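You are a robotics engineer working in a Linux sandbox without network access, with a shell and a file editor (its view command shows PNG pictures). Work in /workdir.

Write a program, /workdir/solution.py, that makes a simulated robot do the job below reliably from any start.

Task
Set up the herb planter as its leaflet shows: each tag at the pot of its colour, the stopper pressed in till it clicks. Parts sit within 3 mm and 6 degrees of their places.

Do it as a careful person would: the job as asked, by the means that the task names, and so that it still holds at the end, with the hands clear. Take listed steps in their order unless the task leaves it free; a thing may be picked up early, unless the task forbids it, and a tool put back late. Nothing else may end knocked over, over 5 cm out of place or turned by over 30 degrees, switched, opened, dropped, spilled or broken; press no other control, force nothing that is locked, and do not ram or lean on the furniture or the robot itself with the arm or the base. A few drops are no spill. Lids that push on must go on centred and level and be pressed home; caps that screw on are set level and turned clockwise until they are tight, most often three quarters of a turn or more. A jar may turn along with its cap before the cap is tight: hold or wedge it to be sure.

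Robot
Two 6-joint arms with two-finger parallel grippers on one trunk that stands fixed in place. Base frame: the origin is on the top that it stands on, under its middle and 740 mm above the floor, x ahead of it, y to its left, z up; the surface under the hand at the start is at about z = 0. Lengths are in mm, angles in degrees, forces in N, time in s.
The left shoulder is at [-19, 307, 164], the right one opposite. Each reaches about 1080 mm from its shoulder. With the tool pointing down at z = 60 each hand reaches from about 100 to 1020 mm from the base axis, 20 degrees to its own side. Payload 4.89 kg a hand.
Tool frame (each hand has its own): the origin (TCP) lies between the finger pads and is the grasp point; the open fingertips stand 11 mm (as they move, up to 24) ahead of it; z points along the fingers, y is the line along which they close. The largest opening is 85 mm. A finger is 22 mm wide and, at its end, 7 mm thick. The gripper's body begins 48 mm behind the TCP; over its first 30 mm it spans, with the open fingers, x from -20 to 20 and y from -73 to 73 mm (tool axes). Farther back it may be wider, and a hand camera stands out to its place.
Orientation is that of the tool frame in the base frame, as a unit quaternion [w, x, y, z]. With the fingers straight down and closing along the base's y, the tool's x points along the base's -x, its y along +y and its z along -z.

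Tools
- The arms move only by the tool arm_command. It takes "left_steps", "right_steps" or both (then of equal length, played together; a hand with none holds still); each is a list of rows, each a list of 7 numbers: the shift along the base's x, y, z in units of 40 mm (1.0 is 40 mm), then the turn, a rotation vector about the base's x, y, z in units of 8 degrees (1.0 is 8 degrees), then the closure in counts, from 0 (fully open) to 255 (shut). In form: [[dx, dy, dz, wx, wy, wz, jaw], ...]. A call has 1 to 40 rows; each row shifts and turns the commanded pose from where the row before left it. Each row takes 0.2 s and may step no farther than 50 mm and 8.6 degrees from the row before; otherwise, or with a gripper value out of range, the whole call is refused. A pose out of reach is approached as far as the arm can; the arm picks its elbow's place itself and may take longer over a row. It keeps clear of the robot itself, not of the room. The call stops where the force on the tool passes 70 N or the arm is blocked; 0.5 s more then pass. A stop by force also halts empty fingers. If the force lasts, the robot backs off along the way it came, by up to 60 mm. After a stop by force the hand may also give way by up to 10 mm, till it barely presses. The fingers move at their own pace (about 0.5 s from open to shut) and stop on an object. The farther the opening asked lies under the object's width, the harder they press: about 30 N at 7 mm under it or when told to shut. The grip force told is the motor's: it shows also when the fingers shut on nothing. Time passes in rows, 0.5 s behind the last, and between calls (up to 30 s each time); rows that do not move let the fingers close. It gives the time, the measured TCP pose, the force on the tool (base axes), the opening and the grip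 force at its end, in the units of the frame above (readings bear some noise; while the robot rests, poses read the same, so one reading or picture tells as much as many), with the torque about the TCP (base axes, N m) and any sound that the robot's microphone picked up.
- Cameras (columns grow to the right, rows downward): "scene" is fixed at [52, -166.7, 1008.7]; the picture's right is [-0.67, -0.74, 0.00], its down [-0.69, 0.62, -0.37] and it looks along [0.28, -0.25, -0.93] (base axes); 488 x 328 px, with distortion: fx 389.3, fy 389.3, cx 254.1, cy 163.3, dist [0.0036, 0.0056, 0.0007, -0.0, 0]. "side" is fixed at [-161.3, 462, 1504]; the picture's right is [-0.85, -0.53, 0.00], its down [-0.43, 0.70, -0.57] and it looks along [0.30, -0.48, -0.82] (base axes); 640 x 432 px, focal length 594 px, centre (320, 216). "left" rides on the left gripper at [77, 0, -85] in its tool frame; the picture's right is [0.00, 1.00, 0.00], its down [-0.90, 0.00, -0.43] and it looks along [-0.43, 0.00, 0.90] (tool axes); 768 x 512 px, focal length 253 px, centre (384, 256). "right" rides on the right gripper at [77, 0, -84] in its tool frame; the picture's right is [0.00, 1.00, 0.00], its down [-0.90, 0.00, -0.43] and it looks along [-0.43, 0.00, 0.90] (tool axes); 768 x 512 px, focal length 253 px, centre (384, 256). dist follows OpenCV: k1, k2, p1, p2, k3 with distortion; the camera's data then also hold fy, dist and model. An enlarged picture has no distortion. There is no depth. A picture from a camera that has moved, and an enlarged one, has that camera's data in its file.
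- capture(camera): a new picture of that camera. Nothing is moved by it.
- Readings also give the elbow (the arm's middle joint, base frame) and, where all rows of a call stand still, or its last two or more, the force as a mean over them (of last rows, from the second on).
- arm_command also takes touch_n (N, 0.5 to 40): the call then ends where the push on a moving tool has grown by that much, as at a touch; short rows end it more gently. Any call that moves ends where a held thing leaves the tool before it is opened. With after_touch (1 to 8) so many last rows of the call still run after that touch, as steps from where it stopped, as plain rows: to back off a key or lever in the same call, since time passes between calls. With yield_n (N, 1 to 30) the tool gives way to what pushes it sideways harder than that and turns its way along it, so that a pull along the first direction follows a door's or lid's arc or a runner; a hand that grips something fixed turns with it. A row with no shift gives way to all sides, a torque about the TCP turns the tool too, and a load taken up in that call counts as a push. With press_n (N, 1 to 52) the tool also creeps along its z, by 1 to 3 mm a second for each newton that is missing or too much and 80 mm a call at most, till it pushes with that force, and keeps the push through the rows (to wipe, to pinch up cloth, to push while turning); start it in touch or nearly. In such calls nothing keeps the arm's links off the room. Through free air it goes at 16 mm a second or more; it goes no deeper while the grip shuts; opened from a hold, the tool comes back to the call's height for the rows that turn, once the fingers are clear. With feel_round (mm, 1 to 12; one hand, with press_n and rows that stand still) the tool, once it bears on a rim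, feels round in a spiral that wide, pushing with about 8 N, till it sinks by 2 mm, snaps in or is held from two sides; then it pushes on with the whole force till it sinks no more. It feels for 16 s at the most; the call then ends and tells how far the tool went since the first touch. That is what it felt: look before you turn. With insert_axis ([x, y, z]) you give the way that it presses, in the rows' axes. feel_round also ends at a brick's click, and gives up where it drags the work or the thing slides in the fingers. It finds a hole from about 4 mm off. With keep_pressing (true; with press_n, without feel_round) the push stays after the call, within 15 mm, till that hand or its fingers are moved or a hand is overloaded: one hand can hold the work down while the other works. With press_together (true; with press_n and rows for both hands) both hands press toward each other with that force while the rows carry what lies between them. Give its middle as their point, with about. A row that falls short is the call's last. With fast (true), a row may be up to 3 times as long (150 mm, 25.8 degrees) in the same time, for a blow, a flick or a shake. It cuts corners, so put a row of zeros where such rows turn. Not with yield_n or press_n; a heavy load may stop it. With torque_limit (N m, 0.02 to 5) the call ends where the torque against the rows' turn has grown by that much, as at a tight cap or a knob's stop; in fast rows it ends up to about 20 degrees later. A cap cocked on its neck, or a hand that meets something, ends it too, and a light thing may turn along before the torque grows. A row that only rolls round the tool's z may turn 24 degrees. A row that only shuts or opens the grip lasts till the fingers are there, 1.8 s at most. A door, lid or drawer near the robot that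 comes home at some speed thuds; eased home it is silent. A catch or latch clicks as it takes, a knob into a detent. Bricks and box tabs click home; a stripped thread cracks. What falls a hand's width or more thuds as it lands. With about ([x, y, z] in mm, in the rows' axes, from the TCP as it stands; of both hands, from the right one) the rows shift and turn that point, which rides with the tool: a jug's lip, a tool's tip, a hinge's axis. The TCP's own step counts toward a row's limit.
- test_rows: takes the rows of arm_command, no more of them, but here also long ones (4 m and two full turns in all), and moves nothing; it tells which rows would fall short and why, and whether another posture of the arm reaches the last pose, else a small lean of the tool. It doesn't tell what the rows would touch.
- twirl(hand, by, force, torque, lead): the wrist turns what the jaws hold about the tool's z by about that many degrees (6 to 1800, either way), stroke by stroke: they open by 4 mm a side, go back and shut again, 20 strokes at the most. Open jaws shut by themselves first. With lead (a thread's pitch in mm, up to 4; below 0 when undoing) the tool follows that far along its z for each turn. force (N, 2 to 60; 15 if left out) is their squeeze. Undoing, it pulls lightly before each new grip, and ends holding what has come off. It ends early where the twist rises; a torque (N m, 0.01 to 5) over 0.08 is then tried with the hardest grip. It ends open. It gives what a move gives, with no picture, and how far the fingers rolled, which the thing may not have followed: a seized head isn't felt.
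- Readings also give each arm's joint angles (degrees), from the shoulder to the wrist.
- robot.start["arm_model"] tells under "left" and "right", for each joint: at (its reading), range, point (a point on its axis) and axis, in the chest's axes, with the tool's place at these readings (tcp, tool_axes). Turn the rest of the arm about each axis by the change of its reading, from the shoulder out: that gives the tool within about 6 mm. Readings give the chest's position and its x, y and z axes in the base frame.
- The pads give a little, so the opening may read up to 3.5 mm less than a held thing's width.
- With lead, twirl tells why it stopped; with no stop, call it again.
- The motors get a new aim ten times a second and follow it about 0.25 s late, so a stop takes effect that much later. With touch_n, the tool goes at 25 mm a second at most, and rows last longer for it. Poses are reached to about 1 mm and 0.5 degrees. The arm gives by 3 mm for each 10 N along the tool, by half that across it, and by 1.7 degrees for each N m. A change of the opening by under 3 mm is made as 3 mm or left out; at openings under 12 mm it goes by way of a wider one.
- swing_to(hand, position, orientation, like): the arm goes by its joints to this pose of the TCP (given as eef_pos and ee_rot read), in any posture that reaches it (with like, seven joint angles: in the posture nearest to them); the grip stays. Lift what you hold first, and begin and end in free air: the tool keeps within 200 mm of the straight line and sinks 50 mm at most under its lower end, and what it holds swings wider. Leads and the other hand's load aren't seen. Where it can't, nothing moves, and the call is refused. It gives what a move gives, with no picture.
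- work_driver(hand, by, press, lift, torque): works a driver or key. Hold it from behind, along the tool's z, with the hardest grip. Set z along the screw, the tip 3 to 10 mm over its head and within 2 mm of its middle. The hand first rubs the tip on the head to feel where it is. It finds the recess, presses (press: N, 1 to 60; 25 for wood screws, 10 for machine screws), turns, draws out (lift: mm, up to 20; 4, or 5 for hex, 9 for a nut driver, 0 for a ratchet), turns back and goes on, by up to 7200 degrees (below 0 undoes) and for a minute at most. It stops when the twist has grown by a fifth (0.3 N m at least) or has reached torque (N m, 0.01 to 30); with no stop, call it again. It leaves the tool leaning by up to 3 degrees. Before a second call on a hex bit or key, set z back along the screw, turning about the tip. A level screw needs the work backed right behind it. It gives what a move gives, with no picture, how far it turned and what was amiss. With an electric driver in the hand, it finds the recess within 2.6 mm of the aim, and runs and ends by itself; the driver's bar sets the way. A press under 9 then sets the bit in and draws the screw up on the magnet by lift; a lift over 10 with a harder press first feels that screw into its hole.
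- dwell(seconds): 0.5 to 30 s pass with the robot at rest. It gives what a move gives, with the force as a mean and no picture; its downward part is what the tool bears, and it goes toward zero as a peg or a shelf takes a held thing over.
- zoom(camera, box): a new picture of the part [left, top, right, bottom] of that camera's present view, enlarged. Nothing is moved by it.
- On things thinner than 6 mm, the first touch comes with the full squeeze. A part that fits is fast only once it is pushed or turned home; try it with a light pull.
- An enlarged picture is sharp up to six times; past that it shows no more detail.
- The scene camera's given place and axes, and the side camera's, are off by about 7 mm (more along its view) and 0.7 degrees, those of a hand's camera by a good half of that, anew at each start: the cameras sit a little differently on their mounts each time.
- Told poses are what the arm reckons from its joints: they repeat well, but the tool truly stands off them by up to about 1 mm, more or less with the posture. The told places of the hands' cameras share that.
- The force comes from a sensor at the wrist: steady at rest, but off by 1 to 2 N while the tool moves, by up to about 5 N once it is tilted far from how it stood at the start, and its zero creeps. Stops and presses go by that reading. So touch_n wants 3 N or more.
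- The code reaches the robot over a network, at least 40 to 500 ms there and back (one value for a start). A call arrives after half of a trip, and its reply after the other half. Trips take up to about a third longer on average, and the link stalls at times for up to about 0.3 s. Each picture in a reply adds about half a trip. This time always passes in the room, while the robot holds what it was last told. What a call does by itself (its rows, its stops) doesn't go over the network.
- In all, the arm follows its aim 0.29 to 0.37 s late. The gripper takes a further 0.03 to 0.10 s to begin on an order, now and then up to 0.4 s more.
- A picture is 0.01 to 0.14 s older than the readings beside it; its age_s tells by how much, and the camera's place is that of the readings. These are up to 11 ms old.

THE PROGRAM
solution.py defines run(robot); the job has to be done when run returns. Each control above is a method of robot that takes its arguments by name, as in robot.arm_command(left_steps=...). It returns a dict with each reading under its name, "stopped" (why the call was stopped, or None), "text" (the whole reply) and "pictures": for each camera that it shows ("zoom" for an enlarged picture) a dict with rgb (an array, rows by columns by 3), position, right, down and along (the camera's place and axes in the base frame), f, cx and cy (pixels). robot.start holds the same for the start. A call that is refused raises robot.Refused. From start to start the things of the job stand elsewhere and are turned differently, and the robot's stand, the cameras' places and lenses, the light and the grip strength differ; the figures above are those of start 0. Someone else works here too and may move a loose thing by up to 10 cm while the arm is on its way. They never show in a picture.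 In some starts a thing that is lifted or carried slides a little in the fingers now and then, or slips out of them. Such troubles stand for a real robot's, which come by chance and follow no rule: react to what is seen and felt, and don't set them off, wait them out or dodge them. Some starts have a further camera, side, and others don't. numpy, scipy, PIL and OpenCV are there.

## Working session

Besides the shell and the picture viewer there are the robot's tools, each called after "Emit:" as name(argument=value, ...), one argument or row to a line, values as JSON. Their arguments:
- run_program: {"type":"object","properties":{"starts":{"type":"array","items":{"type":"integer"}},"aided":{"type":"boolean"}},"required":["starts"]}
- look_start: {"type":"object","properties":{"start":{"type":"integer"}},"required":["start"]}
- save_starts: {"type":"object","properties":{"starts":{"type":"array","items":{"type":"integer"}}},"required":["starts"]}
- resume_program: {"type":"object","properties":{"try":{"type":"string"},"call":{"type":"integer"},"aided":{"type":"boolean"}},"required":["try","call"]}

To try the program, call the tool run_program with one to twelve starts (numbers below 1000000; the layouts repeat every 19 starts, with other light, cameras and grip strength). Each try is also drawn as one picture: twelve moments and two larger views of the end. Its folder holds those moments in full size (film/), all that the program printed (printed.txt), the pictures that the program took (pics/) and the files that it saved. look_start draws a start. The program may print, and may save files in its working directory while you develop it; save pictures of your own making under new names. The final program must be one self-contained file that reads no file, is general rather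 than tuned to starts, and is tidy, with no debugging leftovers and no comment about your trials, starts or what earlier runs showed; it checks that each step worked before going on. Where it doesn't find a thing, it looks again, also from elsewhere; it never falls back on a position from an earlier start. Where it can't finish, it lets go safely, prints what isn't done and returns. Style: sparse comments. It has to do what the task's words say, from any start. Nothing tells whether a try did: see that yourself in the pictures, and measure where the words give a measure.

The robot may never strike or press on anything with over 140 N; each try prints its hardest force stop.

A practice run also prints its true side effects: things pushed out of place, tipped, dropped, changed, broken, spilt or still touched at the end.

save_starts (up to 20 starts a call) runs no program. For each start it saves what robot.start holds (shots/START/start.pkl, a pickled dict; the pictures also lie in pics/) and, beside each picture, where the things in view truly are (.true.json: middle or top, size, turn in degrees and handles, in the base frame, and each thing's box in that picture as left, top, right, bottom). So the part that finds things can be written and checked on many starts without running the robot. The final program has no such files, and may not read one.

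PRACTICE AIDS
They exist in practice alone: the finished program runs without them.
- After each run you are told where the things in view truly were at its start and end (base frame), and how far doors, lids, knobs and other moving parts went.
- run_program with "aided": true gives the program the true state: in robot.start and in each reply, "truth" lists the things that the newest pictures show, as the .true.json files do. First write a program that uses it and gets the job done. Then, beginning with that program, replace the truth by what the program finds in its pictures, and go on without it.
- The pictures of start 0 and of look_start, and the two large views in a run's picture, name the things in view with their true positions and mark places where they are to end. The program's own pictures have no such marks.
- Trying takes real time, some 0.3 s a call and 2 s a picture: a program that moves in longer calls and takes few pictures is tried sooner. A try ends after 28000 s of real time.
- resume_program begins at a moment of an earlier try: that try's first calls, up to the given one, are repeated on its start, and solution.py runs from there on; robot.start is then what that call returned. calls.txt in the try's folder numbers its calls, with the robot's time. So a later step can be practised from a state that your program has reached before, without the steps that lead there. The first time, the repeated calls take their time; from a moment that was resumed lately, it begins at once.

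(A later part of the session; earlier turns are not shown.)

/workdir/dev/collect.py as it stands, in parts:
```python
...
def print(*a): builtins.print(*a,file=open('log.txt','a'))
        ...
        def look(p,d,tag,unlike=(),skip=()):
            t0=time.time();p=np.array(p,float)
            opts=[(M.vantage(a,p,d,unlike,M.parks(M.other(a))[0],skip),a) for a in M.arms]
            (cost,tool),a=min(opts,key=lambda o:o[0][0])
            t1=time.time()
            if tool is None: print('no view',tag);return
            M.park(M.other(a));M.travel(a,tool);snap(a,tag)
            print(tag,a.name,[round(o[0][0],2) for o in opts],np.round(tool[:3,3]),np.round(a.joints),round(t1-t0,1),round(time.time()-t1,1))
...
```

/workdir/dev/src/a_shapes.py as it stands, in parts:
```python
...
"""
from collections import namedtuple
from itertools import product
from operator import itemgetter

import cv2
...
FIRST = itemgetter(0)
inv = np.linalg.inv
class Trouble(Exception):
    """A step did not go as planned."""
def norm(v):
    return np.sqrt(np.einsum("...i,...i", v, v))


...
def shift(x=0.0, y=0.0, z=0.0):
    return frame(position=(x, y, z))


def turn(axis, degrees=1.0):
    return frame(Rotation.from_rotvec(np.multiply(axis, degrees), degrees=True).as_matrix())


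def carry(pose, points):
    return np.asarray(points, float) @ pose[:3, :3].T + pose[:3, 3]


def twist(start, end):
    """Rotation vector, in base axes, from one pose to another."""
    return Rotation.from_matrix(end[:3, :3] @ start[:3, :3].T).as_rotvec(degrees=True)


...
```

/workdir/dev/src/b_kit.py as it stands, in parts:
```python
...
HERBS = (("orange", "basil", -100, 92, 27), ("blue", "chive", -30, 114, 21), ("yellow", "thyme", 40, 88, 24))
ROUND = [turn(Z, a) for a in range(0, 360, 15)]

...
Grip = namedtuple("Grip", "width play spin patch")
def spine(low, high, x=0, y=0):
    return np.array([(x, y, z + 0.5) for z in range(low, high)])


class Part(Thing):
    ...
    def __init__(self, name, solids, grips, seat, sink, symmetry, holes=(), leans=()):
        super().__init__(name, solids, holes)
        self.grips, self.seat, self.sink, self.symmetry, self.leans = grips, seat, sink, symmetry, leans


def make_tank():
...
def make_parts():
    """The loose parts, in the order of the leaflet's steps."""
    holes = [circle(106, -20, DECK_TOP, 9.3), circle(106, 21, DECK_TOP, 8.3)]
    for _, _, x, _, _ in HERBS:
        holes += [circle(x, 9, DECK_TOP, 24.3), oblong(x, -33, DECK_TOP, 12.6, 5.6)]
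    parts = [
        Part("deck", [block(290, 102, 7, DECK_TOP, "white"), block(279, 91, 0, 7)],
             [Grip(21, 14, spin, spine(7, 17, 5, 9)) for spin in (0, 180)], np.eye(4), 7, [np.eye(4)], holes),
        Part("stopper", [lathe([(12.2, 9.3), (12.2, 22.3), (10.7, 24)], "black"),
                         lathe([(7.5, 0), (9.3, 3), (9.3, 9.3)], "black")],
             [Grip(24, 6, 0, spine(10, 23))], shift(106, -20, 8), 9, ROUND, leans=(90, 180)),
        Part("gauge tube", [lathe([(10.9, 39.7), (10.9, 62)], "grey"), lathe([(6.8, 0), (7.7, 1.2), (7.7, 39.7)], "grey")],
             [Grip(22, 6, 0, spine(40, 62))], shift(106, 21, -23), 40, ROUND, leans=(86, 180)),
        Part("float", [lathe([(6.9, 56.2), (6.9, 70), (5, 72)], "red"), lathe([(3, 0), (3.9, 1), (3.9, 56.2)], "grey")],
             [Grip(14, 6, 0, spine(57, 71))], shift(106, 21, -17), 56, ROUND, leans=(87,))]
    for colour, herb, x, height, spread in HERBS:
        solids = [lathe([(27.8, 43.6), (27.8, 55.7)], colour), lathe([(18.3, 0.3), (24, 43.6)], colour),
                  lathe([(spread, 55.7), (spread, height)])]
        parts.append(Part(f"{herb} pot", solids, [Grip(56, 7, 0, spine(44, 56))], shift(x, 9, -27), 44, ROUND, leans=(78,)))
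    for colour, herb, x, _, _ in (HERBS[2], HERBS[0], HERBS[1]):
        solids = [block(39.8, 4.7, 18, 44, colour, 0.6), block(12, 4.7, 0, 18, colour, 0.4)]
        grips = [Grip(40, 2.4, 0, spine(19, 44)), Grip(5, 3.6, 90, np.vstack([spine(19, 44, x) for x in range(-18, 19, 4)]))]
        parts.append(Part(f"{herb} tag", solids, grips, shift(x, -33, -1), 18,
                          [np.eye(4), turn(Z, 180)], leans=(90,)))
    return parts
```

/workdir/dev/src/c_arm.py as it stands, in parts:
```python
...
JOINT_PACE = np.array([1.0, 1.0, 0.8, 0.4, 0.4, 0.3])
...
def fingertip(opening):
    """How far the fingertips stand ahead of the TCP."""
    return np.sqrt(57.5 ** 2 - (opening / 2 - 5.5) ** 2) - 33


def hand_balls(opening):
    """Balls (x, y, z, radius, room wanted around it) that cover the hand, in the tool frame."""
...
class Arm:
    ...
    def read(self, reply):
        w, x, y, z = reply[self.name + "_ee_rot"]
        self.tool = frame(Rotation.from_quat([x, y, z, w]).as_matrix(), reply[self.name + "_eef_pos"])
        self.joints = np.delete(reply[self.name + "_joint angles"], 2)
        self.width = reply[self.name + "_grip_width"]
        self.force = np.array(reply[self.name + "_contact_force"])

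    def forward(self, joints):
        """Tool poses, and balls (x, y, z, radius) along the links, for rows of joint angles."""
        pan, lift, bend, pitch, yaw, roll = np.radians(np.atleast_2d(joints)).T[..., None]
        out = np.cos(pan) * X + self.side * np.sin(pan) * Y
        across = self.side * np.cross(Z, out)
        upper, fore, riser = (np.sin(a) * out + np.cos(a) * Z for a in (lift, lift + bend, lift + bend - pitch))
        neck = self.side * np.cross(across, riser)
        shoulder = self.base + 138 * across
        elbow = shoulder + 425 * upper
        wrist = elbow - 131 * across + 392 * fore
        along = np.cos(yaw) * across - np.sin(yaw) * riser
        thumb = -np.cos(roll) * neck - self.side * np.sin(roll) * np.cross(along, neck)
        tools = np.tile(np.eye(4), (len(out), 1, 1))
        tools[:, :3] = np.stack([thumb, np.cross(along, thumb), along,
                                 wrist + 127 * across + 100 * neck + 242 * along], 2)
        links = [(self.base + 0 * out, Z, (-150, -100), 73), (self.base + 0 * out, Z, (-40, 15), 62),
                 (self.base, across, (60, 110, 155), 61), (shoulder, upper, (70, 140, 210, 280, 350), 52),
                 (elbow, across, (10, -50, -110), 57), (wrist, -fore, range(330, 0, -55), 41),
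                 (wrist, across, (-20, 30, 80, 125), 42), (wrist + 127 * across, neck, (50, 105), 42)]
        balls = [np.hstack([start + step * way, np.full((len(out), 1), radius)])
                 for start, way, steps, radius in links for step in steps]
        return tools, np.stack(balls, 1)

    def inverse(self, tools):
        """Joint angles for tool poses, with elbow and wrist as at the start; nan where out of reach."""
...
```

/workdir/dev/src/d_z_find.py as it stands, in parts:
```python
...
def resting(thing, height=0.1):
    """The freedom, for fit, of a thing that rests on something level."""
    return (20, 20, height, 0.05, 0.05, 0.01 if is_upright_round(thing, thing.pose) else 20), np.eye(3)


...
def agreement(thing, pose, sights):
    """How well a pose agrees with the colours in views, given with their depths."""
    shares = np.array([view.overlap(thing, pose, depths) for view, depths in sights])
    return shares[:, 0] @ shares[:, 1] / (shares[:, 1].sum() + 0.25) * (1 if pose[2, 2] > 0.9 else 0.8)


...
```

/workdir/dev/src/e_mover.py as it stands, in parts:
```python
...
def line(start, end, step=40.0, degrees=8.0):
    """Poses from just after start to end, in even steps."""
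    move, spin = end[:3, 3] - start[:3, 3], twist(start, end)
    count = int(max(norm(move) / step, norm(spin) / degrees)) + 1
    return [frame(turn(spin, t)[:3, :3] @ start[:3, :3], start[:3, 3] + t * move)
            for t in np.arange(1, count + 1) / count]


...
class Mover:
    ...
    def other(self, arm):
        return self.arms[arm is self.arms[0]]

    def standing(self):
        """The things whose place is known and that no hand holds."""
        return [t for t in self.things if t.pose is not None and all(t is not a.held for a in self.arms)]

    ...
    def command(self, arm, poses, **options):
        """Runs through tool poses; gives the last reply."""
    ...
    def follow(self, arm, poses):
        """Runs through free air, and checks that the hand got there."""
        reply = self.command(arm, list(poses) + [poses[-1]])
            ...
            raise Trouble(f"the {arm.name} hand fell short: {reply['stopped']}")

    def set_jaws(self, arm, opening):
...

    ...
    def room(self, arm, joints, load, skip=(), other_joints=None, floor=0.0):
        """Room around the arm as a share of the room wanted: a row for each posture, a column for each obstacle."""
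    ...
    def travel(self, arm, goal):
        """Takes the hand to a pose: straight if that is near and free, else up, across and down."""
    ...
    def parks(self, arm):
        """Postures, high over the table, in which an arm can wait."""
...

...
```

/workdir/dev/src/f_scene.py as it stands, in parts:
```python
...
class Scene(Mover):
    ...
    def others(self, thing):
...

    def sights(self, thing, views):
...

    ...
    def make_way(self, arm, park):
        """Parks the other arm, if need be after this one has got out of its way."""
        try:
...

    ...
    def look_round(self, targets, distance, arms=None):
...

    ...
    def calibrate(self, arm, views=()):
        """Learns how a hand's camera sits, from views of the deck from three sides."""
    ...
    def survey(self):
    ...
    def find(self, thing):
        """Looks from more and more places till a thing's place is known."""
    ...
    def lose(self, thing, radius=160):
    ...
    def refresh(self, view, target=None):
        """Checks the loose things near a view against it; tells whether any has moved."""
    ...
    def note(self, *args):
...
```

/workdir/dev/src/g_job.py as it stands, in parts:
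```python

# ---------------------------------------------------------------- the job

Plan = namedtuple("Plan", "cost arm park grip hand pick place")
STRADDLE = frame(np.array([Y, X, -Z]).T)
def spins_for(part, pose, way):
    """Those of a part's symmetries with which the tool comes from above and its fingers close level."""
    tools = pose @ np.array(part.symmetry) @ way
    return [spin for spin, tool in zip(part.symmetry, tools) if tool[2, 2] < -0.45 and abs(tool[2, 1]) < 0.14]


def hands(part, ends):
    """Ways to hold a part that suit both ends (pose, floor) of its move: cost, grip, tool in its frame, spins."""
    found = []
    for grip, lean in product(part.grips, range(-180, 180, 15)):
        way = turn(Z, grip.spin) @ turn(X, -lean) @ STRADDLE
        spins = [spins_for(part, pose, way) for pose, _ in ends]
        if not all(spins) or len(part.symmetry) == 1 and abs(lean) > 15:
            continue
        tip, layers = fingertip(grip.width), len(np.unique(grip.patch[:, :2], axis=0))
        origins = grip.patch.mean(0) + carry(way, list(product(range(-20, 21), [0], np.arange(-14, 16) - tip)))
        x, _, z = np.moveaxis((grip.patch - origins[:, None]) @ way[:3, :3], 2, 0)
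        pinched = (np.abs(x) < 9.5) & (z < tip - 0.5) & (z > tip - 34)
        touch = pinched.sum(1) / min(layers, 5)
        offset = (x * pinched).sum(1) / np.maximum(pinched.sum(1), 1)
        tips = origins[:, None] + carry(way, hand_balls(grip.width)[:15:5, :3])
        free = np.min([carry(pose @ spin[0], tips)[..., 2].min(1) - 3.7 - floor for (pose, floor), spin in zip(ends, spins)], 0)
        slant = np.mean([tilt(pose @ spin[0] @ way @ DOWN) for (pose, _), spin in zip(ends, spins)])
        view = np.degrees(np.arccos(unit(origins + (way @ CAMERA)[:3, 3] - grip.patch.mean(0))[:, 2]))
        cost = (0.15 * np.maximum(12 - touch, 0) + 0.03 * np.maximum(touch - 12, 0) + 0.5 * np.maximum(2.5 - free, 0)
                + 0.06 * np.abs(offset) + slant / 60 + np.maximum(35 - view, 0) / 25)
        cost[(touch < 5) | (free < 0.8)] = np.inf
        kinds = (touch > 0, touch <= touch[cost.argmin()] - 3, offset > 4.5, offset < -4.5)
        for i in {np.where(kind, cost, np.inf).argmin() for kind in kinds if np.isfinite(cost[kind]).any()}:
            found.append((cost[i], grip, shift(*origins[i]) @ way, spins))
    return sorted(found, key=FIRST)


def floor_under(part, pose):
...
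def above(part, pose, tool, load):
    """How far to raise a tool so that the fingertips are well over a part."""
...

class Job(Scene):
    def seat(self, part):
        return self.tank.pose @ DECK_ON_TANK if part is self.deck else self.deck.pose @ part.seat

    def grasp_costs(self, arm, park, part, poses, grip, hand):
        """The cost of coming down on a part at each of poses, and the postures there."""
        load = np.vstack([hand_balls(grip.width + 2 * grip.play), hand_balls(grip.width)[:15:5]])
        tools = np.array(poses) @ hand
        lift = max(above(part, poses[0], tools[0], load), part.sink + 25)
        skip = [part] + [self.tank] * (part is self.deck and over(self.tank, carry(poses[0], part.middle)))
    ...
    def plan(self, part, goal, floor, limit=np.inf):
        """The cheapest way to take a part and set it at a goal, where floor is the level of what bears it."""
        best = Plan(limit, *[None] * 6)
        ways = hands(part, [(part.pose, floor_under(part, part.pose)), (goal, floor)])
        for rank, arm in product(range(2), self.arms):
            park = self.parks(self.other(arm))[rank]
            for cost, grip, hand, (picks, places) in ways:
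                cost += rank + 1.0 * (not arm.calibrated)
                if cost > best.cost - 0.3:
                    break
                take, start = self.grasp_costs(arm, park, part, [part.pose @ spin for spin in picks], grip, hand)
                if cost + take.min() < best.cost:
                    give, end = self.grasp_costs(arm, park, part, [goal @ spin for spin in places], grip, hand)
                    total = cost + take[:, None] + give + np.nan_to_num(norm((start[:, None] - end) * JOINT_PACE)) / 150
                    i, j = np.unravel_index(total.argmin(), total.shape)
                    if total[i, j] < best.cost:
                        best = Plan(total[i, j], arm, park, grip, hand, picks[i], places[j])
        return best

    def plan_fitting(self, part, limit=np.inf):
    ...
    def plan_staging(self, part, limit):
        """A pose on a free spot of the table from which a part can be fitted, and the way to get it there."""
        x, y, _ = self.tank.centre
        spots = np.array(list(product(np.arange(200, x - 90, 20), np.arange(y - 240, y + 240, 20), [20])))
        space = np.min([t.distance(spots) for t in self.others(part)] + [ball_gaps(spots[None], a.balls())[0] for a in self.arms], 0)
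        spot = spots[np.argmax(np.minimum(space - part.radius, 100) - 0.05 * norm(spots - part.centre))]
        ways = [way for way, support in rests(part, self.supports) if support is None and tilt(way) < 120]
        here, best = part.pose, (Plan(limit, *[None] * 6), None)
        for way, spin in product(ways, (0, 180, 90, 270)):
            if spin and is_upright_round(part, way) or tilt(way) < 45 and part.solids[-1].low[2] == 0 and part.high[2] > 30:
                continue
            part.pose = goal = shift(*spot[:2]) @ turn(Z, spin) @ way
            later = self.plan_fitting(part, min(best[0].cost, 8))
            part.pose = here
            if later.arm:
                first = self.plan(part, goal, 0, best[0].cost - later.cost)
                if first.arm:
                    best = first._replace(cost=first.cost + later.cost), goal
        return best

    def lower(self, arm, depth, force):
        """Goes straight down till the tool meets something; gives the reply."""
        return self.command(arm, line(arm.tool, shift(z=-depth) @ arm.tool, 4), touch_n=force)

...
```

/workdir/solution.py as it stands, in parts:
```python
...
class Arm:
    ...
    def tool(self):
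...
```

```bash
cd /workdir && cat >> dev/tdiag.py <<'EOF'
    names=[t.name for t in J.standing() if t is not p]+['fixed','own','low']
    for ends in ([(p.pose,floor_under(p,p.pose)),(J.seat(p),78)],[(p.pose,floor_under(p,p.pose))]*2):
      for cost,grip,hand,(picks,places) in hands(p,ends)[:12]:
        arm=J.arms[0];tool=p.pose@picks[0]@hand
        load=np.vstack([hand_balls(grip.width + 2 * grip.play), hand_balls(grip.width)[:15:5]])
        r=J.room(arm,arm.inverse(tool),load,[p],J.parks(J.arms[1])[0])[0]
        print('   ',round(np.degrees(np.arctan2(-hand[1,2],-hand[2,2]))),tool[:3,2],tool[:3,0],arm.inverse(tool)[0],[(n,round(x,1)) for n,x in zip(names,r) if x<1.5][:5])
EOF
OMP_NUM_THREADS=1 python dev/tdiag.py 7 17 | grep '(' | sed 's/np.float64//g'; ls runs/014_start26/pics | head -30
```

```text
    60 [-0.5  0.1 -0.9] [-0.9  0.2  0.5] [-32.   30.   99.3 101.1 100.8 -19.3] [('wall', (-3.0)), ('low', (0.7))]
    30 [-0.9  0.2 -0.5] [-0.5  0.1  0.9] [-29.1  48.6  74.8  64.8 106.5  -9.8] [('wall', (-5.6)), ('back', (-4.1)), ('low', (0.8))]
    60 [-0.5  0.1 -0.9] [-0.9  0.2  0.5] [-32.   29.8  99.1 100.8 100.8 -19.3] [('wall', (-3.0)), ('low', (1.5))]
    45 [-0.7  0.1 -0.7] [-0.7  0.1  0.7] [-30.3  38.9  86.8  82.5 104.2 -14.6] [('wall', (-4.4)), ('back', (-1.1)), ('low', (1.2))]
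    -60 [-0.5  0.1 -0.9] [ 0.9 -0.2 -0.5] [-32.   30.   99.3 101.1 100.8 160.7] [('wall', (-3.0)), ('low', (0.7))]
    -60 [-0.5  0.1 -0.9] [ 0.9 -0.2 -0.5] [-32.   29.8  99.1 100.8 100.8 160.7] [('wall', (-3.0)), ('low', (1.5))]
    30 [-0.9  0.2 -0.5] [-0.5  0.1  0.9] [-29.1  48.3  74.7  64.4 106.5  -9.8] [('wall', (-5.6)), ('back', (-4.1))]
    45 [-0.7  0.1 -0.7] [-0.7  0.1  0.7] [-30.2  39.4  86.3  82.5 104.1 -14.6] [('wall', (-4.4)), ('back', (-1.3)), ('low', (0.2))]
    -30 [-0.9  0.2 -0.5] [ 0.5 -0.1 -0.9] [-29.1  48.6  74.8  64.8 106.5 170.2] [('wall', (-5.6)), ('back', (-4.1)), ('low', (-2.8))]
    -45 [-0.7  0.1 -0.7] [ 0.7 -0.1 -0.7] [-30.3  38.9  86.8  82.5 104.2 165.4] [('wall', (-4.4)), ('back', (-1.1)), ('low', (0.9))]
    -30 [-0.9  0.2 -0.5] [ 0.5 -0.1 -0.9] [-29.1  48.3  74.7  64.4 106.5 170.2] [('wall', (-5.6)), ('back', (-4.1)), ('low', (-2.4))]
    -45 [-0.7  0.1 -0.7] [ 0.7 -0.1 -0.7] [-30.2  39.4  86.3  82.5 104.1 165.4] [('wall', (-4.4)), ('back', (-1.3)), ('low', (0.2))]
    -90 [-0. -0. -1.] [ 1.  -0.2  0. ] [-38.2  15.8 124.6 140.4  90.  151.8] [('wall', (-0.0)), ('sill', (-0.5))]
    90 [ 0.  0. -1.] [-1.   0.2  0. ] [-38.2  15.8 124.6 140.4  90.  -28.2] [('wall', (-0.0)), ('sill', (-0.5))]
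    -75 [-0.3  0.  -1. ] [ 1.  -0.2 -0.3] [-34.7  21.1 112.3 119.8  96.2 156. ] [('wall', (-1.5))]
    75 [-0.3  0.  -1. ] [-1.   0.2  0.3] [-34.7  21.1 112.3 119.8  96.2 -24. ] [('wall', (-1.5))]
    -105 [ 0.3 -0.  -1. ] [ 1.  -0.2  0.3] [-42.9  12.6 135.8 161.   81.9 148. ] [('wall', (1.5)), ('sill', (-2.6))]
    105 [ 0.3 -0.  -1. ] [-1.   0.2 -0.3] [-42.9  12.6 135.8 161.   81.9 -32. ] [('wall', (1.5)), ('sill', (-2.6))]
    -120 [ 0.5 -0.1 -0.9] [ 0.9 -0.2  0.5] [-48.6  16.8 145.7 186.8  71.8 145.4] [('float', (0.5)), ('sill', (0.4)), ('low', (1.2))]
    60 [-0.5  0.1 -0.9] [-0.9  0.2  0.5] [-32.2  29.2 100.3 101.4 100.9 -19.5] [('wall', (-2.9)), ('low', (1.2))]
    120 [ 0.5 -0.1 -0.9] [-0.9  0.2 -0.5] [-48.6  16.8 145.7 186.8  71.8 -34.6] [('float', (0.5)), ('basil tag', (0.8)), ('chive tag', (-0.4)), ('sill', (0.4)), ('low', (1.2))]
    -90 [-0. -0. -1.] [ 1.  -0.2  0. ] [-37.9  15.9 123.5 139.4  90.  152.1] [('wall', (-0.2)), ('sill', (-0.1))]
    90 [ 0.  0. -1.] [-1.   0.2  0. ] [-37.9  15.9 123.5 139.4  90.  -27.9] [('wall', (-0.2)), ('sill', (-0.1))]
    -90 [-0. -0. -1.] [ 1.  -0.2  0. ] [-37.9  15.7 123.4 139.1  90.  152.1] [('wall', (-0.2)), ('sill', (-0.1))]
000_left.json
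000_left.png
000_right.json
000_right.png
000_scene.json
000_scene.png
000_side.json
000_side.png
004_right.json
004_right.png
005_left.json
005_left.png
009_left.json
009_left.png
013_right.json
013_right.png
016_right.json
016_right.png
018_right.json
018_right.png
021_right.json
021_right.png
023_right.json
023_right.png
026_right.json
026_right.png
028_right.json
028_right.png
031_right.json
031_right.pngTraceback (most recent call last):
  File "/workdir/dev/tdiag.py", line 6, in <module>
    T.update({k:v for k,v in load(s+19 if s else 38)['log'][-1]['truth'].items() if k not in T})
                             ~~~~^^^^^^^^^^^^^^^^^^^
TypeError: 'numpy.ndarray' object is not callable
```

```bash
cd /workdir && python - <<'EOF'
import re
p='dev/src/b_kit.py';s=open(p).read()
s=s.replace("range(0, 360, 15)]","range(0, 360, 10)]");open(p,'w').write(s)
p='dev/src/g_job.py';s=open(p).read()
s=s.replace('''    return [spin for spin, tool in zip(part.symmetry, tools) if tool[2, 2] < -0.45 and abs(tool[2, 1]) < 0.14]''',
'''    slopes = np.abs(tools[:, 2, 1])
    return [part.symmetry[i] for i in np.argsort(slopes) if tools[i, 2, 2] < -0.45 and slopes[i] < 0.2]''')
s=s.replace("(z < tip - 0.5)","(z < tip - 2)").replace("0.15 * np.maximum(12 - touch, 0) + 0.03 * np.maximum(touch - 12, 0)","0.15 * np.maximum(10 - touch, 0) + 0.03 * np.maximum(touch - 10, 0)").replace("(touch < 5)","(touch < 4)")
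s=s.replace("offset > 4.5, offset < -4.5)","offset > 4.5, offset < -4.5, free > 6.5)")
open(p,'w').write(s)
p='dev/tdiag.py';s=open(p).read()
s=s.replace("load=np.vstack","ld=np.vstack").replace("tool),load,","tool),ld,").replace("arm=J.arms[0];tool=p.pose@picks[0]@hand","arm=J.arms[0]\n        tool=max((p.pose@k@hand for k in picks),key=lambda t:-t[1,2])")
open(p,'w').write(s)
EOF
OMP_NUM_THREADS=1 python dev/tdiag.py 7 17 | grep '(' | sed 's/np.float64//g';OMP_NUM_THREADS=1 timeout 560 python dev/tplan.py 7 17 18
```

```text
    60 [-0.5 -0.1 -0.9] [-0.8  0.2  0.5] [-28.5  29.8 100.7 103.9 107.5 -11.7] [('wall', (-1.2)), ('low', (-0.2))]
    60 [-0.5 -0.1 -0.9] [-0.8  0.2  0.5] [-28.6  29.8 100.8 104.1 107.6 -11.7] [('wall', (-1.2)), ('low', (-0.5))]
    30 [-0.9  0.1 -0.5] [-0.5  0.2  0.9] [-27.3  48.4  75.6  65.6 109.9  -0.3] [('wall', (-4.4)), ('back', (-4.4)), ('low', (-0.3))]
    45 [-0.7  0.  -0.7] [-0.7  0.2  0.7] [-27.6  38.7  88.   84.3 109.3  -5.9] [('wall', (-2.8)), ('back', (-1.5)), ('low', (-0.3))]
    60 [-0.5 -0.1 -0.9] [-0.8  0.2  0.5] [-28.5  29.6 100.6 103.6 107.5 -11.6] [('wall', (-1.1)), ('low', (0.5))]
    -60 [-0.5 -0.1 -0.9] [ 0.8 -0.2 -0.5] [-28.5  29.8 100.7 103.9 107.5 168.3] [('wall', (-1.2)), ('low', (-0.2))]
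    -60 [-0.5 -0.1 -0.9] [ 0.8 -0.2 -0.5] [-28.6  29.8 100.8 104.1 107.6 168.3] [('wall', (-1.2)), ('low', (-0.5))]
    -60 [-0.5 -0.1 -0.9] [ 0.8 -0.2 -0.5] [-28.5  29.6 100.6 103.6 107.5 168.4] [('wall', (-1.1)), ('low', (0.5))]
    30 [-0.9  0.1 -0.5] [-0.5  0.2  0.9] [-27.3  48.   75.8  65.3 109.9  -0.3] [('wall', (-4.4)), ('back', (-4.3)), ('low', (1.0))]
    -45 [-0.7  0.  -0.7] [ 0.7 -0.2 -0.7] [nan nan nan nan nan nan] [('tank', (-9.0)), ('leaflet', (-9.0)), ('holder', (-9.0)), ('deck', (-9.0)), ('gauge tube', (-9.0))]
    -30 [-0.9  0.1 -0.5] [ 0.5 -0.2 -0.9] [nan nan nan nan nan nan] [('tank', (-9.0)), ('leaflet', (-9.0)), ('holder', (-9.0)), ('deck', (-9.0)), ('gauge tube', (-9.0))]
    -30 [-0.9  0.1 -0.5] [ 0.5 -0.2 -0.9] [nan nan nan nan nan nan] [('tank', (-9.0)), ('leaflet', (-9.0)), ('holder', (-9.0)), ('deck', (-9.0)), ('gauge tube', (-9.0))]
    -90 [-0.  -0.2 -1. ] [ 1.  -0.2  0. ] [-33.2  16.4 126.2 146.6  99.2 156.5] [('sill', (0.3)), ('low', (0.8))]
    90 [-0.  -0.2 -1. ] [-1.   0.2 -0. ] [-33.2  16.4 126.2 146.6  99.2 -23.5] [('sill', (0.3)), ('low', (0.8))]
    -90 [-0.  -0.2 -1. ] [ 1.  -0.2  0. ] [-33.1  16.  126.1 146.1  99.2 156.5] [('sill', (0.4))]
    90 [-0.  -0.2 -1. ] [-1.   0.2 -0. ] [-33.1  16.  126.1 146.1  99.2 -23.5] [('sill', (0.4))]
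    -90 [-0.  -0.2 -1. ] [ 1.  -0.2  0. ] [-32.8  16.5 125.1 145.5  99.2 156.9] [('sill', (0.7))]
    90 [-0.  -0.2 -1. ] [-1.   0.2 -0. ] [-32.8  16.5 125.1 145.5  99.2 -23.1] [('sill', (0.7))]
    -90 [-0.  -0.2 -1. ] [ 1.  -0.2  0. ] [-33.4  15.2 127.  146.2  99.2 156.3] [('sill', (-0.0))]
    90 [-0.  -0.2 -1. ] [-1.   0.2 -0. ] [-33.4  15.2 127.  146.2  99.2 -23.7] [('sill', (-0.0))]
    -75 [-0.3 -0.1 -1. ] [ 0.9 -0.2 -0.3] [-30.3  21.4 113.9 124.3 104.3 162.4] [('wall', (0.5)), ('low', (1.3))]
    75 [-0.3 -0.1 -1. ] [-0.9  0.2  0.3] [-30.3  21.4 113.9 124.3 104.3 -17.6] [('wall', (0.5)), ('low', (1.3))]
    -105 [ 0.2 -0.2 -1. ] [ 1.  -0.1  0.3] [-37.3  14.2 137.4 169.4  91.7 151.1] [('float', (1.5)), ('sill', (-0.9)), ('low', (1.3))]
    105 [ 0.2 -0.2 -1. ] [-1.   0.1 -0.3] [-37.3  14.2 137.4 169.4  91.7 -28.9] [('float', (1.5)), ('sill', (-0.9)), ('low', (1.3))]
    60 [ 0.5 -0.  -0.9] [0.8 0.3 0.5] [nan nan nan nan nan nan] [('tank', (-9.0)), ('leaflet', (-9.0)), ('holder', (-9.0)), ('deck', (-9.0)), ('gauge tube', (-9.0))]
    60 [ 0.5 -0.  -0.9] [0.8 0.3 0.5] [nan nan nan nan nan nan] [('tank', (-9.0)), ('leaflet', (-9.0)), ('holder', (-9.0)), ('deck', (-9.0)), ('gauge tube', (-9.0))]
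    30 [ 0.9  0.1 -0.5] [0.5 0.3 0.9] [nan nan nan nan nan nan] [('tank', (-9.0)), ('leaflet', (-9.0)), ('holder', (-9.0)), ('deck', (-9.0)), ('gauge tube', (-9.0))]
    45 [ 0.7  0.  -0.7] [0.7 0.3 0.7] [nan nan nan nan nan nan] [('tank', (-9.0)), ('leaflet', (-9.0)), ('holder', (-9.0)), ('deck', (-9.0)), ('gauge tube', (-9.0))]
    60 [ 0.5 -0.  -0.9] [0.8 0.3 0.5] [nan nan nan nan nan nan] [('tank', (-9.0)), ('leaflet', (-9.0)), ('holder', (-9.0)), ('deck', (-9.0)), ('gauge tube', (-9.0))]
    -60 [ 0.5 -0.  -0.9] [-0.8 -0.3 -0.5] [nan nan nan nan nan nan] [('tank', (-9.0)), ('leaflet', (-9.0)), ('holder', (-9.0)), ('deck', (-9.0)), ('gauge tube', (-9.0))]
    -60 [ 0.5 -0.  -0.9] [-0.8 -0.3 -0.5] [nan nan nan nan nan nan] [('tank', (-9.0)), ('leaflet', (-9.0)), ('holder', (-9.0)), ('deck', (-9.0)), ('gauge tube', (-9.0))]
    -60 [ 0.5 -0.  -0.9] [-0.8 -0.3 -0.5] [nan nan nan nan nan nan] [('tank', (-9.0)), ('leaflet', (-9.0)), ('holder', (-9.0)), ('deck', (-9.0)), ('gauge tube', (-9.0))]
    30 [ 0.9  0.1 -0.5] [0.5 0.3 0.9] [nan nan nan nan nan nan] [('tank', (-9.0)), ('leaflet', (-9.0)), ('holder', (-9.0)), ('deck', (-9.0)), ('gauge tube', (-9.0))]
    -45 [ 0.7  0.  -0.7] [-0.7 -0.3 -0.7] [nan nan nan nan nan nan] [('tank', (-9.0)), ('leaflet', (-9.0)), ('holder', (-9.0)), ('deck', (-9.0)), ('gauge tube', (-9.0))]
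    -30 [ 0.9  0.1 -0.5] [-0.5 -0.3 -0.9] [nan nan nan nan nan nan] [('tank', (-9.0)), ('leaflet', (-9.0)), ('holder', (-9.0)), ('deck', (-9.0)), ('gauge tube', (-9.0))]
    -30 [ 0.9  0.1 -0.5] [-0.5 -0.3 -0.9] [nan nan nan nan nan nan] [('tank', (-9.0)), ('leaflet', (-9.0)), ('holder', (-9.0)), ('deck', (-9.0)), ('gauge tube', (-9.0))]
    -90 [ 0.  -0.2 -1. ] [-1.  -0.2  0. ] [-18.7   3.8 143.5 152.7  98.5 -32.1] [('wall', (-0.2)), ('sill', (-1.4)), ('low', (0.8))]
    90 [ 0.  -0.2 -1. ] [ 1.   0.2 -0. ] [-18.7   3.8 143.5 152.7  98.5 147.9] [('wall', (-0.2)), ('sill', (-1.4)), ('low', (0.8))]
    -90 [ 0.  -0.2 -1. ] [-1.  -0.2  0. ] [-18.7   3.3 143.4 151.9  98.5 -32. ] [('wall', (-0.2)), ('sill', (-1.3))]
    90 [ 0.  -0.2 -1. ] [ 1.   0.2 -0. ] [-18.7   3.3 143.4 151.9  98.5 148. ] [('wall', (-0.2)), ('sill', (-1.3))]
    -90 [ 0.  -0.2 -1. ] [-1.  -0.2  0. ] [-19.2   2.3 144.2 151.9  98.5 -32.6] [('holder', (-0.4)), ('float', (1.2)), ('wall', (-0.2)), ('sill', (-1.3))]
    90 [ 0.  -0.2 -1. ] [ 1.   0.2 -0. ] [-19.2   2.3 144.2 151.9  98.5 147.4] [('holder', (-0.4)), ('float', (1.2)), ('wall', (-0.2)), ('sill', (-1.3))]
    -90 [ 0.  -0.2 -1. ] [-1.  -0.2  0. ] [-18.1   3.8 142.5 151.5  98.6 -31.5] [('wall', (-0.2)), ('sill', (-1.1))]
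    90 [ 0.  -0.2 -1. ] [ 1.   0.2 -0. ] [-18.1   3.8 142.5 151.5  98.6 148.5] [('wall', (-0.2)), ('sill', (-1.1))]
    -75 [ 0.3 -0.1 -1. ] [-0.9 -0.3 -0.3] [-26.5   1.3 154.5 173.7  88.  -40.5] [('holder', (0.0)), ('float', (-0.4)), ('wall', (-0.1)), ('sill', (-2.5)), ('low', (1.3))]
    75 [ 0.3 -0.1 -1. ] [0.9 0.3 0.3] [-26.5   1.3 154.5 173.7  88.  139.5] [('holder', (0.0)), ('float', (-0.4)), ('wall', (-0.1)), ('sill', (-2.5)), ('low', (1.3))]
    -105 [-0.2 -0.2 -1. ] [-1.  -0.2  0.3] [-13.7   9.1 132.1 131.9 105.4 -24.1] [('wall', (-0.1)), ('low', (1.3))]
    105 [-0.2 -0.2 -1. ] [ 1.   0.2 -0.3] [-13.7   9.1 132.1 131.9 105.4 155.9] [('wall', (-0.1)), ('low', (1.3))]
7 r0 1.1 -0|(inf)STAGE|r0 5.0 90|r0 0.9 30|r0 1.1 15|r0 1.1 -0|r0 1.2 -0|r0 1.2 -0|r0 0.9 -0|r0 1.3 15|r0 2.2 15
17 r0 1.1 -0|(inf)STAGE|l0 4.0 -90|r0 0.8 30|r0 1.0 15|r0 1.2 -0|r0 1.0 -0|r0 1.2 -0|l0 2.0 -0|l0 2.2 -0|l0 4.1 30F
18 l0 2.1 -0|(inf)STAGE|r0 5.0 -120|r0 0.8 30|r0 0.6 -0|r0 1.1 -0|r0 1.0 -0|r0 1.2 -0|r0 1.3 -0|r0 1.1 -0|r0 3.1 -0
```

```bash
cd /workdir && python - <<'EOF'
p='dev/src/g_job.py';s=open(p).read()
head=s[:s.index("    def lower(self, arm, depth, force):")]
head=head.replace('"cost arm park grip hand pick place")','"cost arm park grip hand pick place spot", defaults=[None] * 7)')
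head=head.replace("Plan(limit, *[None] * 6), None)","Plan(limit))").replace("Plan(limit, *[None] * 6)","Plan(limit)")
head=head.replace("part.pose, (Plan(limit))","part.pose, Plan(limit)").replace("best[0].cost","best.cost")
head=head.replace("best = first._replace(cost=first.cost + later.cost), goal","best = first._replace(cost=first.cost + later.cost, spot=goal)")
head=head.replace('"""A pose on a free spot of the table from which a part can be fitted, and the way to get it there."""','"""The way to get a part to a free spot of the table from which it can be fitted."""')
head=head.replace("class Job(Scene):\n","class Planner(Scene):\n    \"\"\"Chooses the hand, and the way to hold a part.\"\"\"\n\n")
head=head.replace("# ---------------------------------------------------------------- the job","# ---------------------------------------------------------------- choosing grasps")
head+='''    def choose(self, part):
        plan = self.plan_fitting(part)
        if plan.cost > 8:
            plan = min(plan, self.plan_staging(part, min(plan.cost, 30)), key=lambda each: each.cost if each.arm else np.inf)
        if not plan.arm:
            raise Trouble(f"no hand gets at the {part.name}")
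        return plan
'''
open('dev/src/g_plan.py','w').write(head)
import os;os.remove(p)
p='dev/src/b_kit.py';s=open(p).read()
s=s.replace("Grip(40, 2.4, 0, spine(19, 44))","Grip(40, 2.4, 0, np.vstack([spine(19, 44, 0, y) for y in (-2, 2)]))")
open(p,'w').write(s)
EOF
cat > dev/src/h_job.py <<'EOF'


# ---------------------------------------------------------------- the job

class Job(Planner):
    """Fits the parts one by one, and checks each."""

    def __init__(self, robot):
        super().__init__(robot)
        self.stopper = self.parts[1]
        self.taken_from = None

    def base_of(self, part):
        return self.tank if part is self.deck else self.deck

    def lower(self, arm, depth, force):
        """Goes straight down till the tool meets something; gives the reply."""
        return self.command(arm, line(arm.tool, shift(z=-depth) @ arm.tool, 4), touch_n=force)

    def lift(self, arm, height):
        self.follow(arm, line(arm.tool, shift(z=height) @ arm.tool, 10))

    def straddle(self, part, plan):
        """Brings the open fingers down around a part; tells whether it was still there."""
        arm, opening = plan.arm, plan.grip.width + 2 * plan.grip.play
        self.make_way(arm, plan.park)
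        part.pose = part.pose @ plan.pick
        height = above(part, part.pose, part.pose @ plan.hand, hand_balls(opening))
        self.set_jaws(arm, opening)
        self.travel(arm, shift(z=height) @ part.pose @ plan.hand)
        if self.refresh(self.look(arm), part):
            return False
        self.follow(arm, line(arm.tool, shift(z=height - 10) @ part.pose @ plan.hand, 10))
        goal = part.pose @ plan.hand
        blocked = self.lower(arm, arm.tool[2, 3] - goal[2, 3], 6)["stopped"] and arm.tool[2, 3] - goal[2, 3] > 2.5
        self.refresh(self.look(arm), part)
        if blocked or part.pose is None or norm((part.pose @ plan.hand - goal)[:3, 3]) > 4:
            self.note("blocked", part, blocked, arm.tool[2, 3] - goal[2, 3])
            self.lift(arm, height)
            return False
        goal = part.pose @ plan.hand
        if norm((goal - arm.tool)[:2, 3]) > 1:
            self.follow(arm, [goal])
        return True

    def take(self, part):
        """Picks a part up; gives the plan by which it did."""
        for _ in range(5):
            self.find(part)
            plan = self.choose(part)
            self.note("plan", part, plan)
            if not plan.arm.calibrated:
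                self.calibrate(plan.arm)
            if self.straddle(part, plan):
                break
        else:
            raise Trouble(f"the fingers did not get around the {part.name}")
        arm, grip = plan.arm, plan.grip
        self.set_jaws(arm, max(grip.width - 14, 0))
        hold = inv(arm.tool) @ part.pose
        arm.held, arm.grip, arm.hold = part, grip, shift(y=-carry(hold, grip.patch.mean(0))[1]) @ hold
        self.taken_from = arm.tool
        self.note("closed", part, arm.width)
        if not arm.has_hold():
            raise Trouble(f"the fingers did not close on the {part.name}")
        self.lift(arm, part.sink + 12)
        return plan

    def sight_held(self, arm, slack, base=None):
        """Measures how the held part sits in the fingers, and where the thing is that takes it."""
        part, view = arm.held, self.look(arm)
        if not arm.has_hold():
            raise Trouble(f"the {part.name} is no longer in the fingers")
        spin = 0.01 if part.solids[0].is_round else 1.5
        free = {part: ((0.4, slack, slack, 4 * slack, 1, spin), (part.pose @ turn(Z, arm.grip.spin))[:3, :3])}
        if base:
            free[base] = resting(base)
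        shares = fit([view], free, self.others(None), (12, 8, 5, 3, 2, 2) if slack > 1 else (4, 3, 2))
        self.note("held", part, shares, inv(arm.hold) @ inv(arm.tool) @ part.pose, view)
        arm.hold = inv(arm.tool) @ part.pose
        if base:
            self.put(base, base.pose)

    def gap(self, arm):
        """How far the held part is over its seat."""
        return (arm.tool @ arm.hold)[2, 3] - self.seat(arm.held)[2, 3]

    def set_in(self, plan):
        arm = plan.arm
        part, base = arm.held, self.base_of(arm.held)
        home = 7.5 if part is self.stopper else 2.5

        def hover(height):
            return shift(z=part.sink + height) @ self.seat(part) @ plan.place @ inv(arm.hold)

        self.travel(arm, hover(22))
        for _ in range(3):
            self.sight_held(arm, 2.0, base)
            self.follow(arm, line(arm.tool, hover(6), 8, 3))
            self.sight_held(arm, 0.7, base)
            self.follow(arm, line(arm.tool, hover(3), 8, 3))
            self.lower(arm, self.gap(arm) + 4, 6)
            self.note("lowered", part, self.gap(arm), arm.force)
            if self.gap(arm) > home:
                reply = self.command(arm, [arm.tool] * 3, press_n=10, feel_round=4, insert_axis=[0, 0, -1])
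                self.note("felt", part, self.gap(arm), reply["stopped"])
            if self.gap(arm) < home:
                if part is self.stopper:
                    part.clicked = clicks(self.lower(arm, self.gap(arm) + 14, 35))
                    self.note("pushed", part, self.gap(arm), part.clicked)
                return
            self.lift(arm, part.sink + 12 - self.gap(arm))
        raise Trouble(f"the {part.name} did not go in")

    def set_down(self, arm, tool):
        """Lowers the held part on to what is under a tool pose."""
        self.travel(arm, shift(z=arm.held.sink + 12) @ tool)
        self.lower(arm, arm.held.sink + 20, 5)

    def let_go(self, arm):
        part = arm.held
        part.pose, arm.held, arm.hold = arm.tool @ arm.hold, None, None
        self.set_jaws(arm, arm.grip.width + 2 * arm.grip.play)
        self.lift(arm, above(part, part.pose, arm.tool, hand_balls(arm.opening)))

    def press(self, part):
        """Pushes a part home with the shut fingertips."""
        hand, options = shift(z=part.high[2] + fingertip(0)) @ STRADDLE, []
        for arm in [arm for arm in self.arms if arm.calibrated]:
            park = self.parks(self.other(arm))[0]
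            poses = [self.seat(part) @ spin for spin in part.symmetry]
            costs, joints = self.grasp_costs(arm, park, part, poses, Grip(0, 0, 0, None), hand)
            costs += np.nan_to_num(norm((joints - arm.joints) * JOINT_PACE)) / 150
            options.append((costs.min(), arm, park, poses[costs.argmin()] @ hand))
        _, arm, park, tool = min(options, key=FIRST)
        self.make_way(arm, park)
        self.set_jaws(arm, 0)
        self.travel(arm, shift(z=25) @ tool)
        reply = self.lower(arm, 40, 38)
        part.clicked |= clicks(reply) or bool(reply["stopped"]) and abs(arm.tool[2, 3] - tool[2, 3]) < 2
        self.note("pressed", part, arm.tool[2, 3] - tool[2, 3], reply["text"])
        self.lift(arm, 40)
        return arm

    def check(self, part, views):
        """Whether views show a part at its seat; its pose is then as they show it."""
        base = self.base_of(part)
        part.pose = self.seat(part)
        spin = 0.01 if part.solids[0].is_round else 3
        free = {part: ((1, 1, 3, 2, 2, spin), np.eye(3)), base: resting(base)}
        shares = fit(views, free, self.others(None), (8, 5, 3, 2))
        error = inv(self.seat(part)) @ part.pose
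        colours = agreement(part, part.pose, self.sights(part, views))
        self.note("check", part, shares, error, views[0], colours)
        off, askew = norm(carry(error, part.middle) - part.middle), norm(twist(np.eye(4), error))
        return off < 2.8 and askew < 5.5 and shares[part] > 0.3 and colours > 0.25

    def confirm(self, part, views):
        """Notes a part as fitted if it is seen at its seat, at first sight or from two more sides."""
        part.fitted = bool(views) and self.check(part, views)
        if not part.fitted:
            part.pose = self.seat(part)
            views = self.look_round([part.centre] * 2, 200, [arm for arm in self.arms if arm.calibrated])
            part.fitted = bool(views) and self.check(part, views)
        if not part.fitted:
            self.lose(part)
        elif part is self.deck:
            heading = np.degrees(np.arctan2(part.pose[1, 0], part.pose[0, 0]))
            part.pose = shift(*part.pose[:2, 3], self.seat(part)[2, 3]) @ turn(Z, heading)
        else:
            part.pose = self.seat(part)

    def bring(self, part):
        """Takes a part to its seat, or to a spot from which it can get there."""
        plan = self.take(part)
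        arm = plan.arm
        if plan.spot is not None:
            self.set_down(arm, plan.spot @ plan.place @ inv(arm.hold))
            self.let_go(arm)
            self.lose(part)
            return
        self.set_in(plan)
        self.let_go(arm)
        if part is self.stopper and not part.clicked:
            arm = self.press(part)
        self.confirm(part, [self.look(arm)])
        if part is self.deck and part.fitted:
            self.calibrate(arm)

    def free_hands(self):
        """Puts back what a hand still holds, and forgets the place of what it has lost."""
        for arm in self.arms:
            part = arm.held
            if part is None:
                continue
            try:
                if arm.has_hold():
                    self.set_down(arm, self.taken_from)
            except Trouble as trouble:
                print(f"Putting the {part.name} back: {trouble}")
                if arm.has_hold():
                    self.lower(arm, 150, 5)
            self.let_go(arm)
            self.lose(part, 250)

    def install(self, part):
        for _ in range(6):
            try:
                self.free_hands()
                self.bring(part)
            except Trouble as trouble:
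                print(f"Fitting the {part.name}: {trouble}")
            if part.fitted:
                return
        raise Trouble(f"the {part.name} could not be fitted")

    def run(self):
        try:
            self.survey()
            for part in self.parts:
                self.install(part)
        except Trouble as trouble:
            print(f"Giving up: {trouble}")
        for step in (self.free_hands, *(partial(self.park, arm) for arm in self.arms)):
            with suppress(Trouble):
                step()
        missing = [part.name for part in self.parts if not part.fitted]
        print("Not fitted: " + ", ".join(missing) if missing else "The planter is set up.")


def clicks(reply):
    return "snap" in reply["text"] or "click" in reply["text"]


def run(robot):
    Job(robot).run()
EOF
python - <<'EOF'
p='/workdir/dev/src/a_shapes.py';s=open(p).read()
s=s.replace("from collections import namedtuple\n","from collections import namedtuple\nfrom contextlib import suppress\nfrom functools import partial\n");open(p,'w').write(s)
p='/workdir/dev/src/b_kit.py';s=open(p).read()
s=s.replace("grips, seat, sink, symmetry, leans\n","grips, seat, sink, symmetry, leans\n        self.clicked = False\n");open(p,'w').write(s)
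p='/workdir/dev/src/c_arm.py';s=open(p).read()
s=s.replace('''    def forward(self, joints):''','''    def has_hold(self):
        return self.held is not None and self.grip.width - 3.8 < self.width < self.grip.width + 3

    def forward(self, joints):''');open(p,'w').write(s)
EOF
df -h /workdir | tail -1; du -sh runs; cat dev/collect.py | head -60; cat runs/014_start26/calls.txt | head -12; head -c 900 runs/014_start26/pics/004_right.json; ls runs/014_start26
```

```text
/dev/vda        252G  2.5G   79G   4% /
978M	runs

import pickle,time,builtins
def print(*a): builtins.print(*a,file=open('log.txt','a'))
NAMES={'planter deck':'deck','filler stopper':'stopper','gauge tube':'gauge tube','gauge float':'float','orange basil pot':'basil pot','blue chive pot':'chive pot','yellow thyme pot':'thyme pot','orange basil tag':'basil tag','blue chive tag':'chive tag','yellow thyme tag':'thyme tag','planter tank':'tank','planter parts holder':'holder','herb planter leaflet':'leaflet'}
def run(robot):
    M=Mover(robot); R,L=M.arms
    M.things=make_parts()+[make_tank(),make_holder(),make_leaflet()]
    D={t.name:t for t in M.things}; TR={}; log=[]
    def truth(r):
        T=r['truth'];T=T['things'] if isinstance(T,dict) else T
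        for t in T:
            if t['name'] in NAMES:
                n=NAMES[t['name']];TR[n]=t
                D[n].pose=shift(*t['centre'])@turn(Z,t['yaw'])@turn(X,t['tilt'])@shift(*-D[n].middle)
    def snap(arm,tag):
        r=robot.capture(camera=arm.name);truth(r)
        log.append(dict(tag=tag,pic=r['pictures'][arm.name],arm=arm.name,state={a.name:(a.joints,a.width,a.tool) for a in M.arms},truth=dict(TR)))
    truth(robot.start)
    try:
        M.follow(L,line(L.tool,shift(330,140,470)@DOWN)); M.follow(R,line(R.tool,shift(330,-280,470)@DOWN))
        snap(R,'s');snap(L,'s')
        if D['tank'].pose is None: D['tank'].pose=shift(433,-360)@turn(Z,-90)
        c=D['tank'].centre; wy=c[1]-440; bx=c[0]+305
        M.things+=[Thing('wall',[block(3000,400,0,2000)],pose=shift(0,wy-200)),Thing('back',[block(400,3000,0,2000)],pose=shift(bx+200)),
                   Thing('sill',[block(2000,140,240,290)],pose=shift(bx-1420,wy))]
        def look(p,d,tag,unlike=(),skip=()):
            t0=time.time();p=np.array(p,float)
            opts=[(M.vantage(a,p,d,unlike,M.parks(M.other(a))[0],skip),a) for a in M.arms]
            (cost,tool),a=min(opts,key=lambda o:o[0][0])
            t1=time.time()
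            if tool is None: print('no view',tag);return
            M.park(M.other(a));M.travel(a,tool);snap(a,tag)
            print(tag,a.name,[round(o[0][0],2) for o in opts],np.round(tool[:3,3]),np.round(a.joints),round(t1-t0,1),round(time.time()-t1,1))
        look((350,c[1]+280,30),400,'s');look((380,wy+130,30),400,'s');look((170,c[1]-170,30),400,'s')
        for n in ('stopper','gauge tube','basil tag','tank','deck','thyme pot','chive pot','basil pot'):
            if D[n].pose is not None: look(D[n].centre,260 if n in('tank','deck') else 200,n,skip=[D[n]])
            else: print('unseen',n)
    except Trouble as t: print('TROUBLE',t)
    pickle.dump(dict(start=robot.start,log=log),open('log.pkl','wb'))
1 2.9 s arm_command
2 6.5 s arm_command
3 6.8 s capture
4 7.2 s capture
5 10.4 s arm_command
6 13.4 s arm_command
7 13.7 s capture
8 18.9 s arm_command
9 23.3 s arm_command
10 23.6 s capture
11 28.4 s arm_command
12 28.7 s capture
{"position": [253.8, -279.8, 553.1], "right": [0.001, 1.0, 0.0001], "down": [0.9026, -0.0009, 0.4306], "along": [0.4306, -0.0004, -0.9026], "f": 253.2, "cx": 384.0, "cy": 256.0, "age_s": 0.052}calls.txt
film
film.png
log.pkl
pics
printed.txt
solution.py
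```

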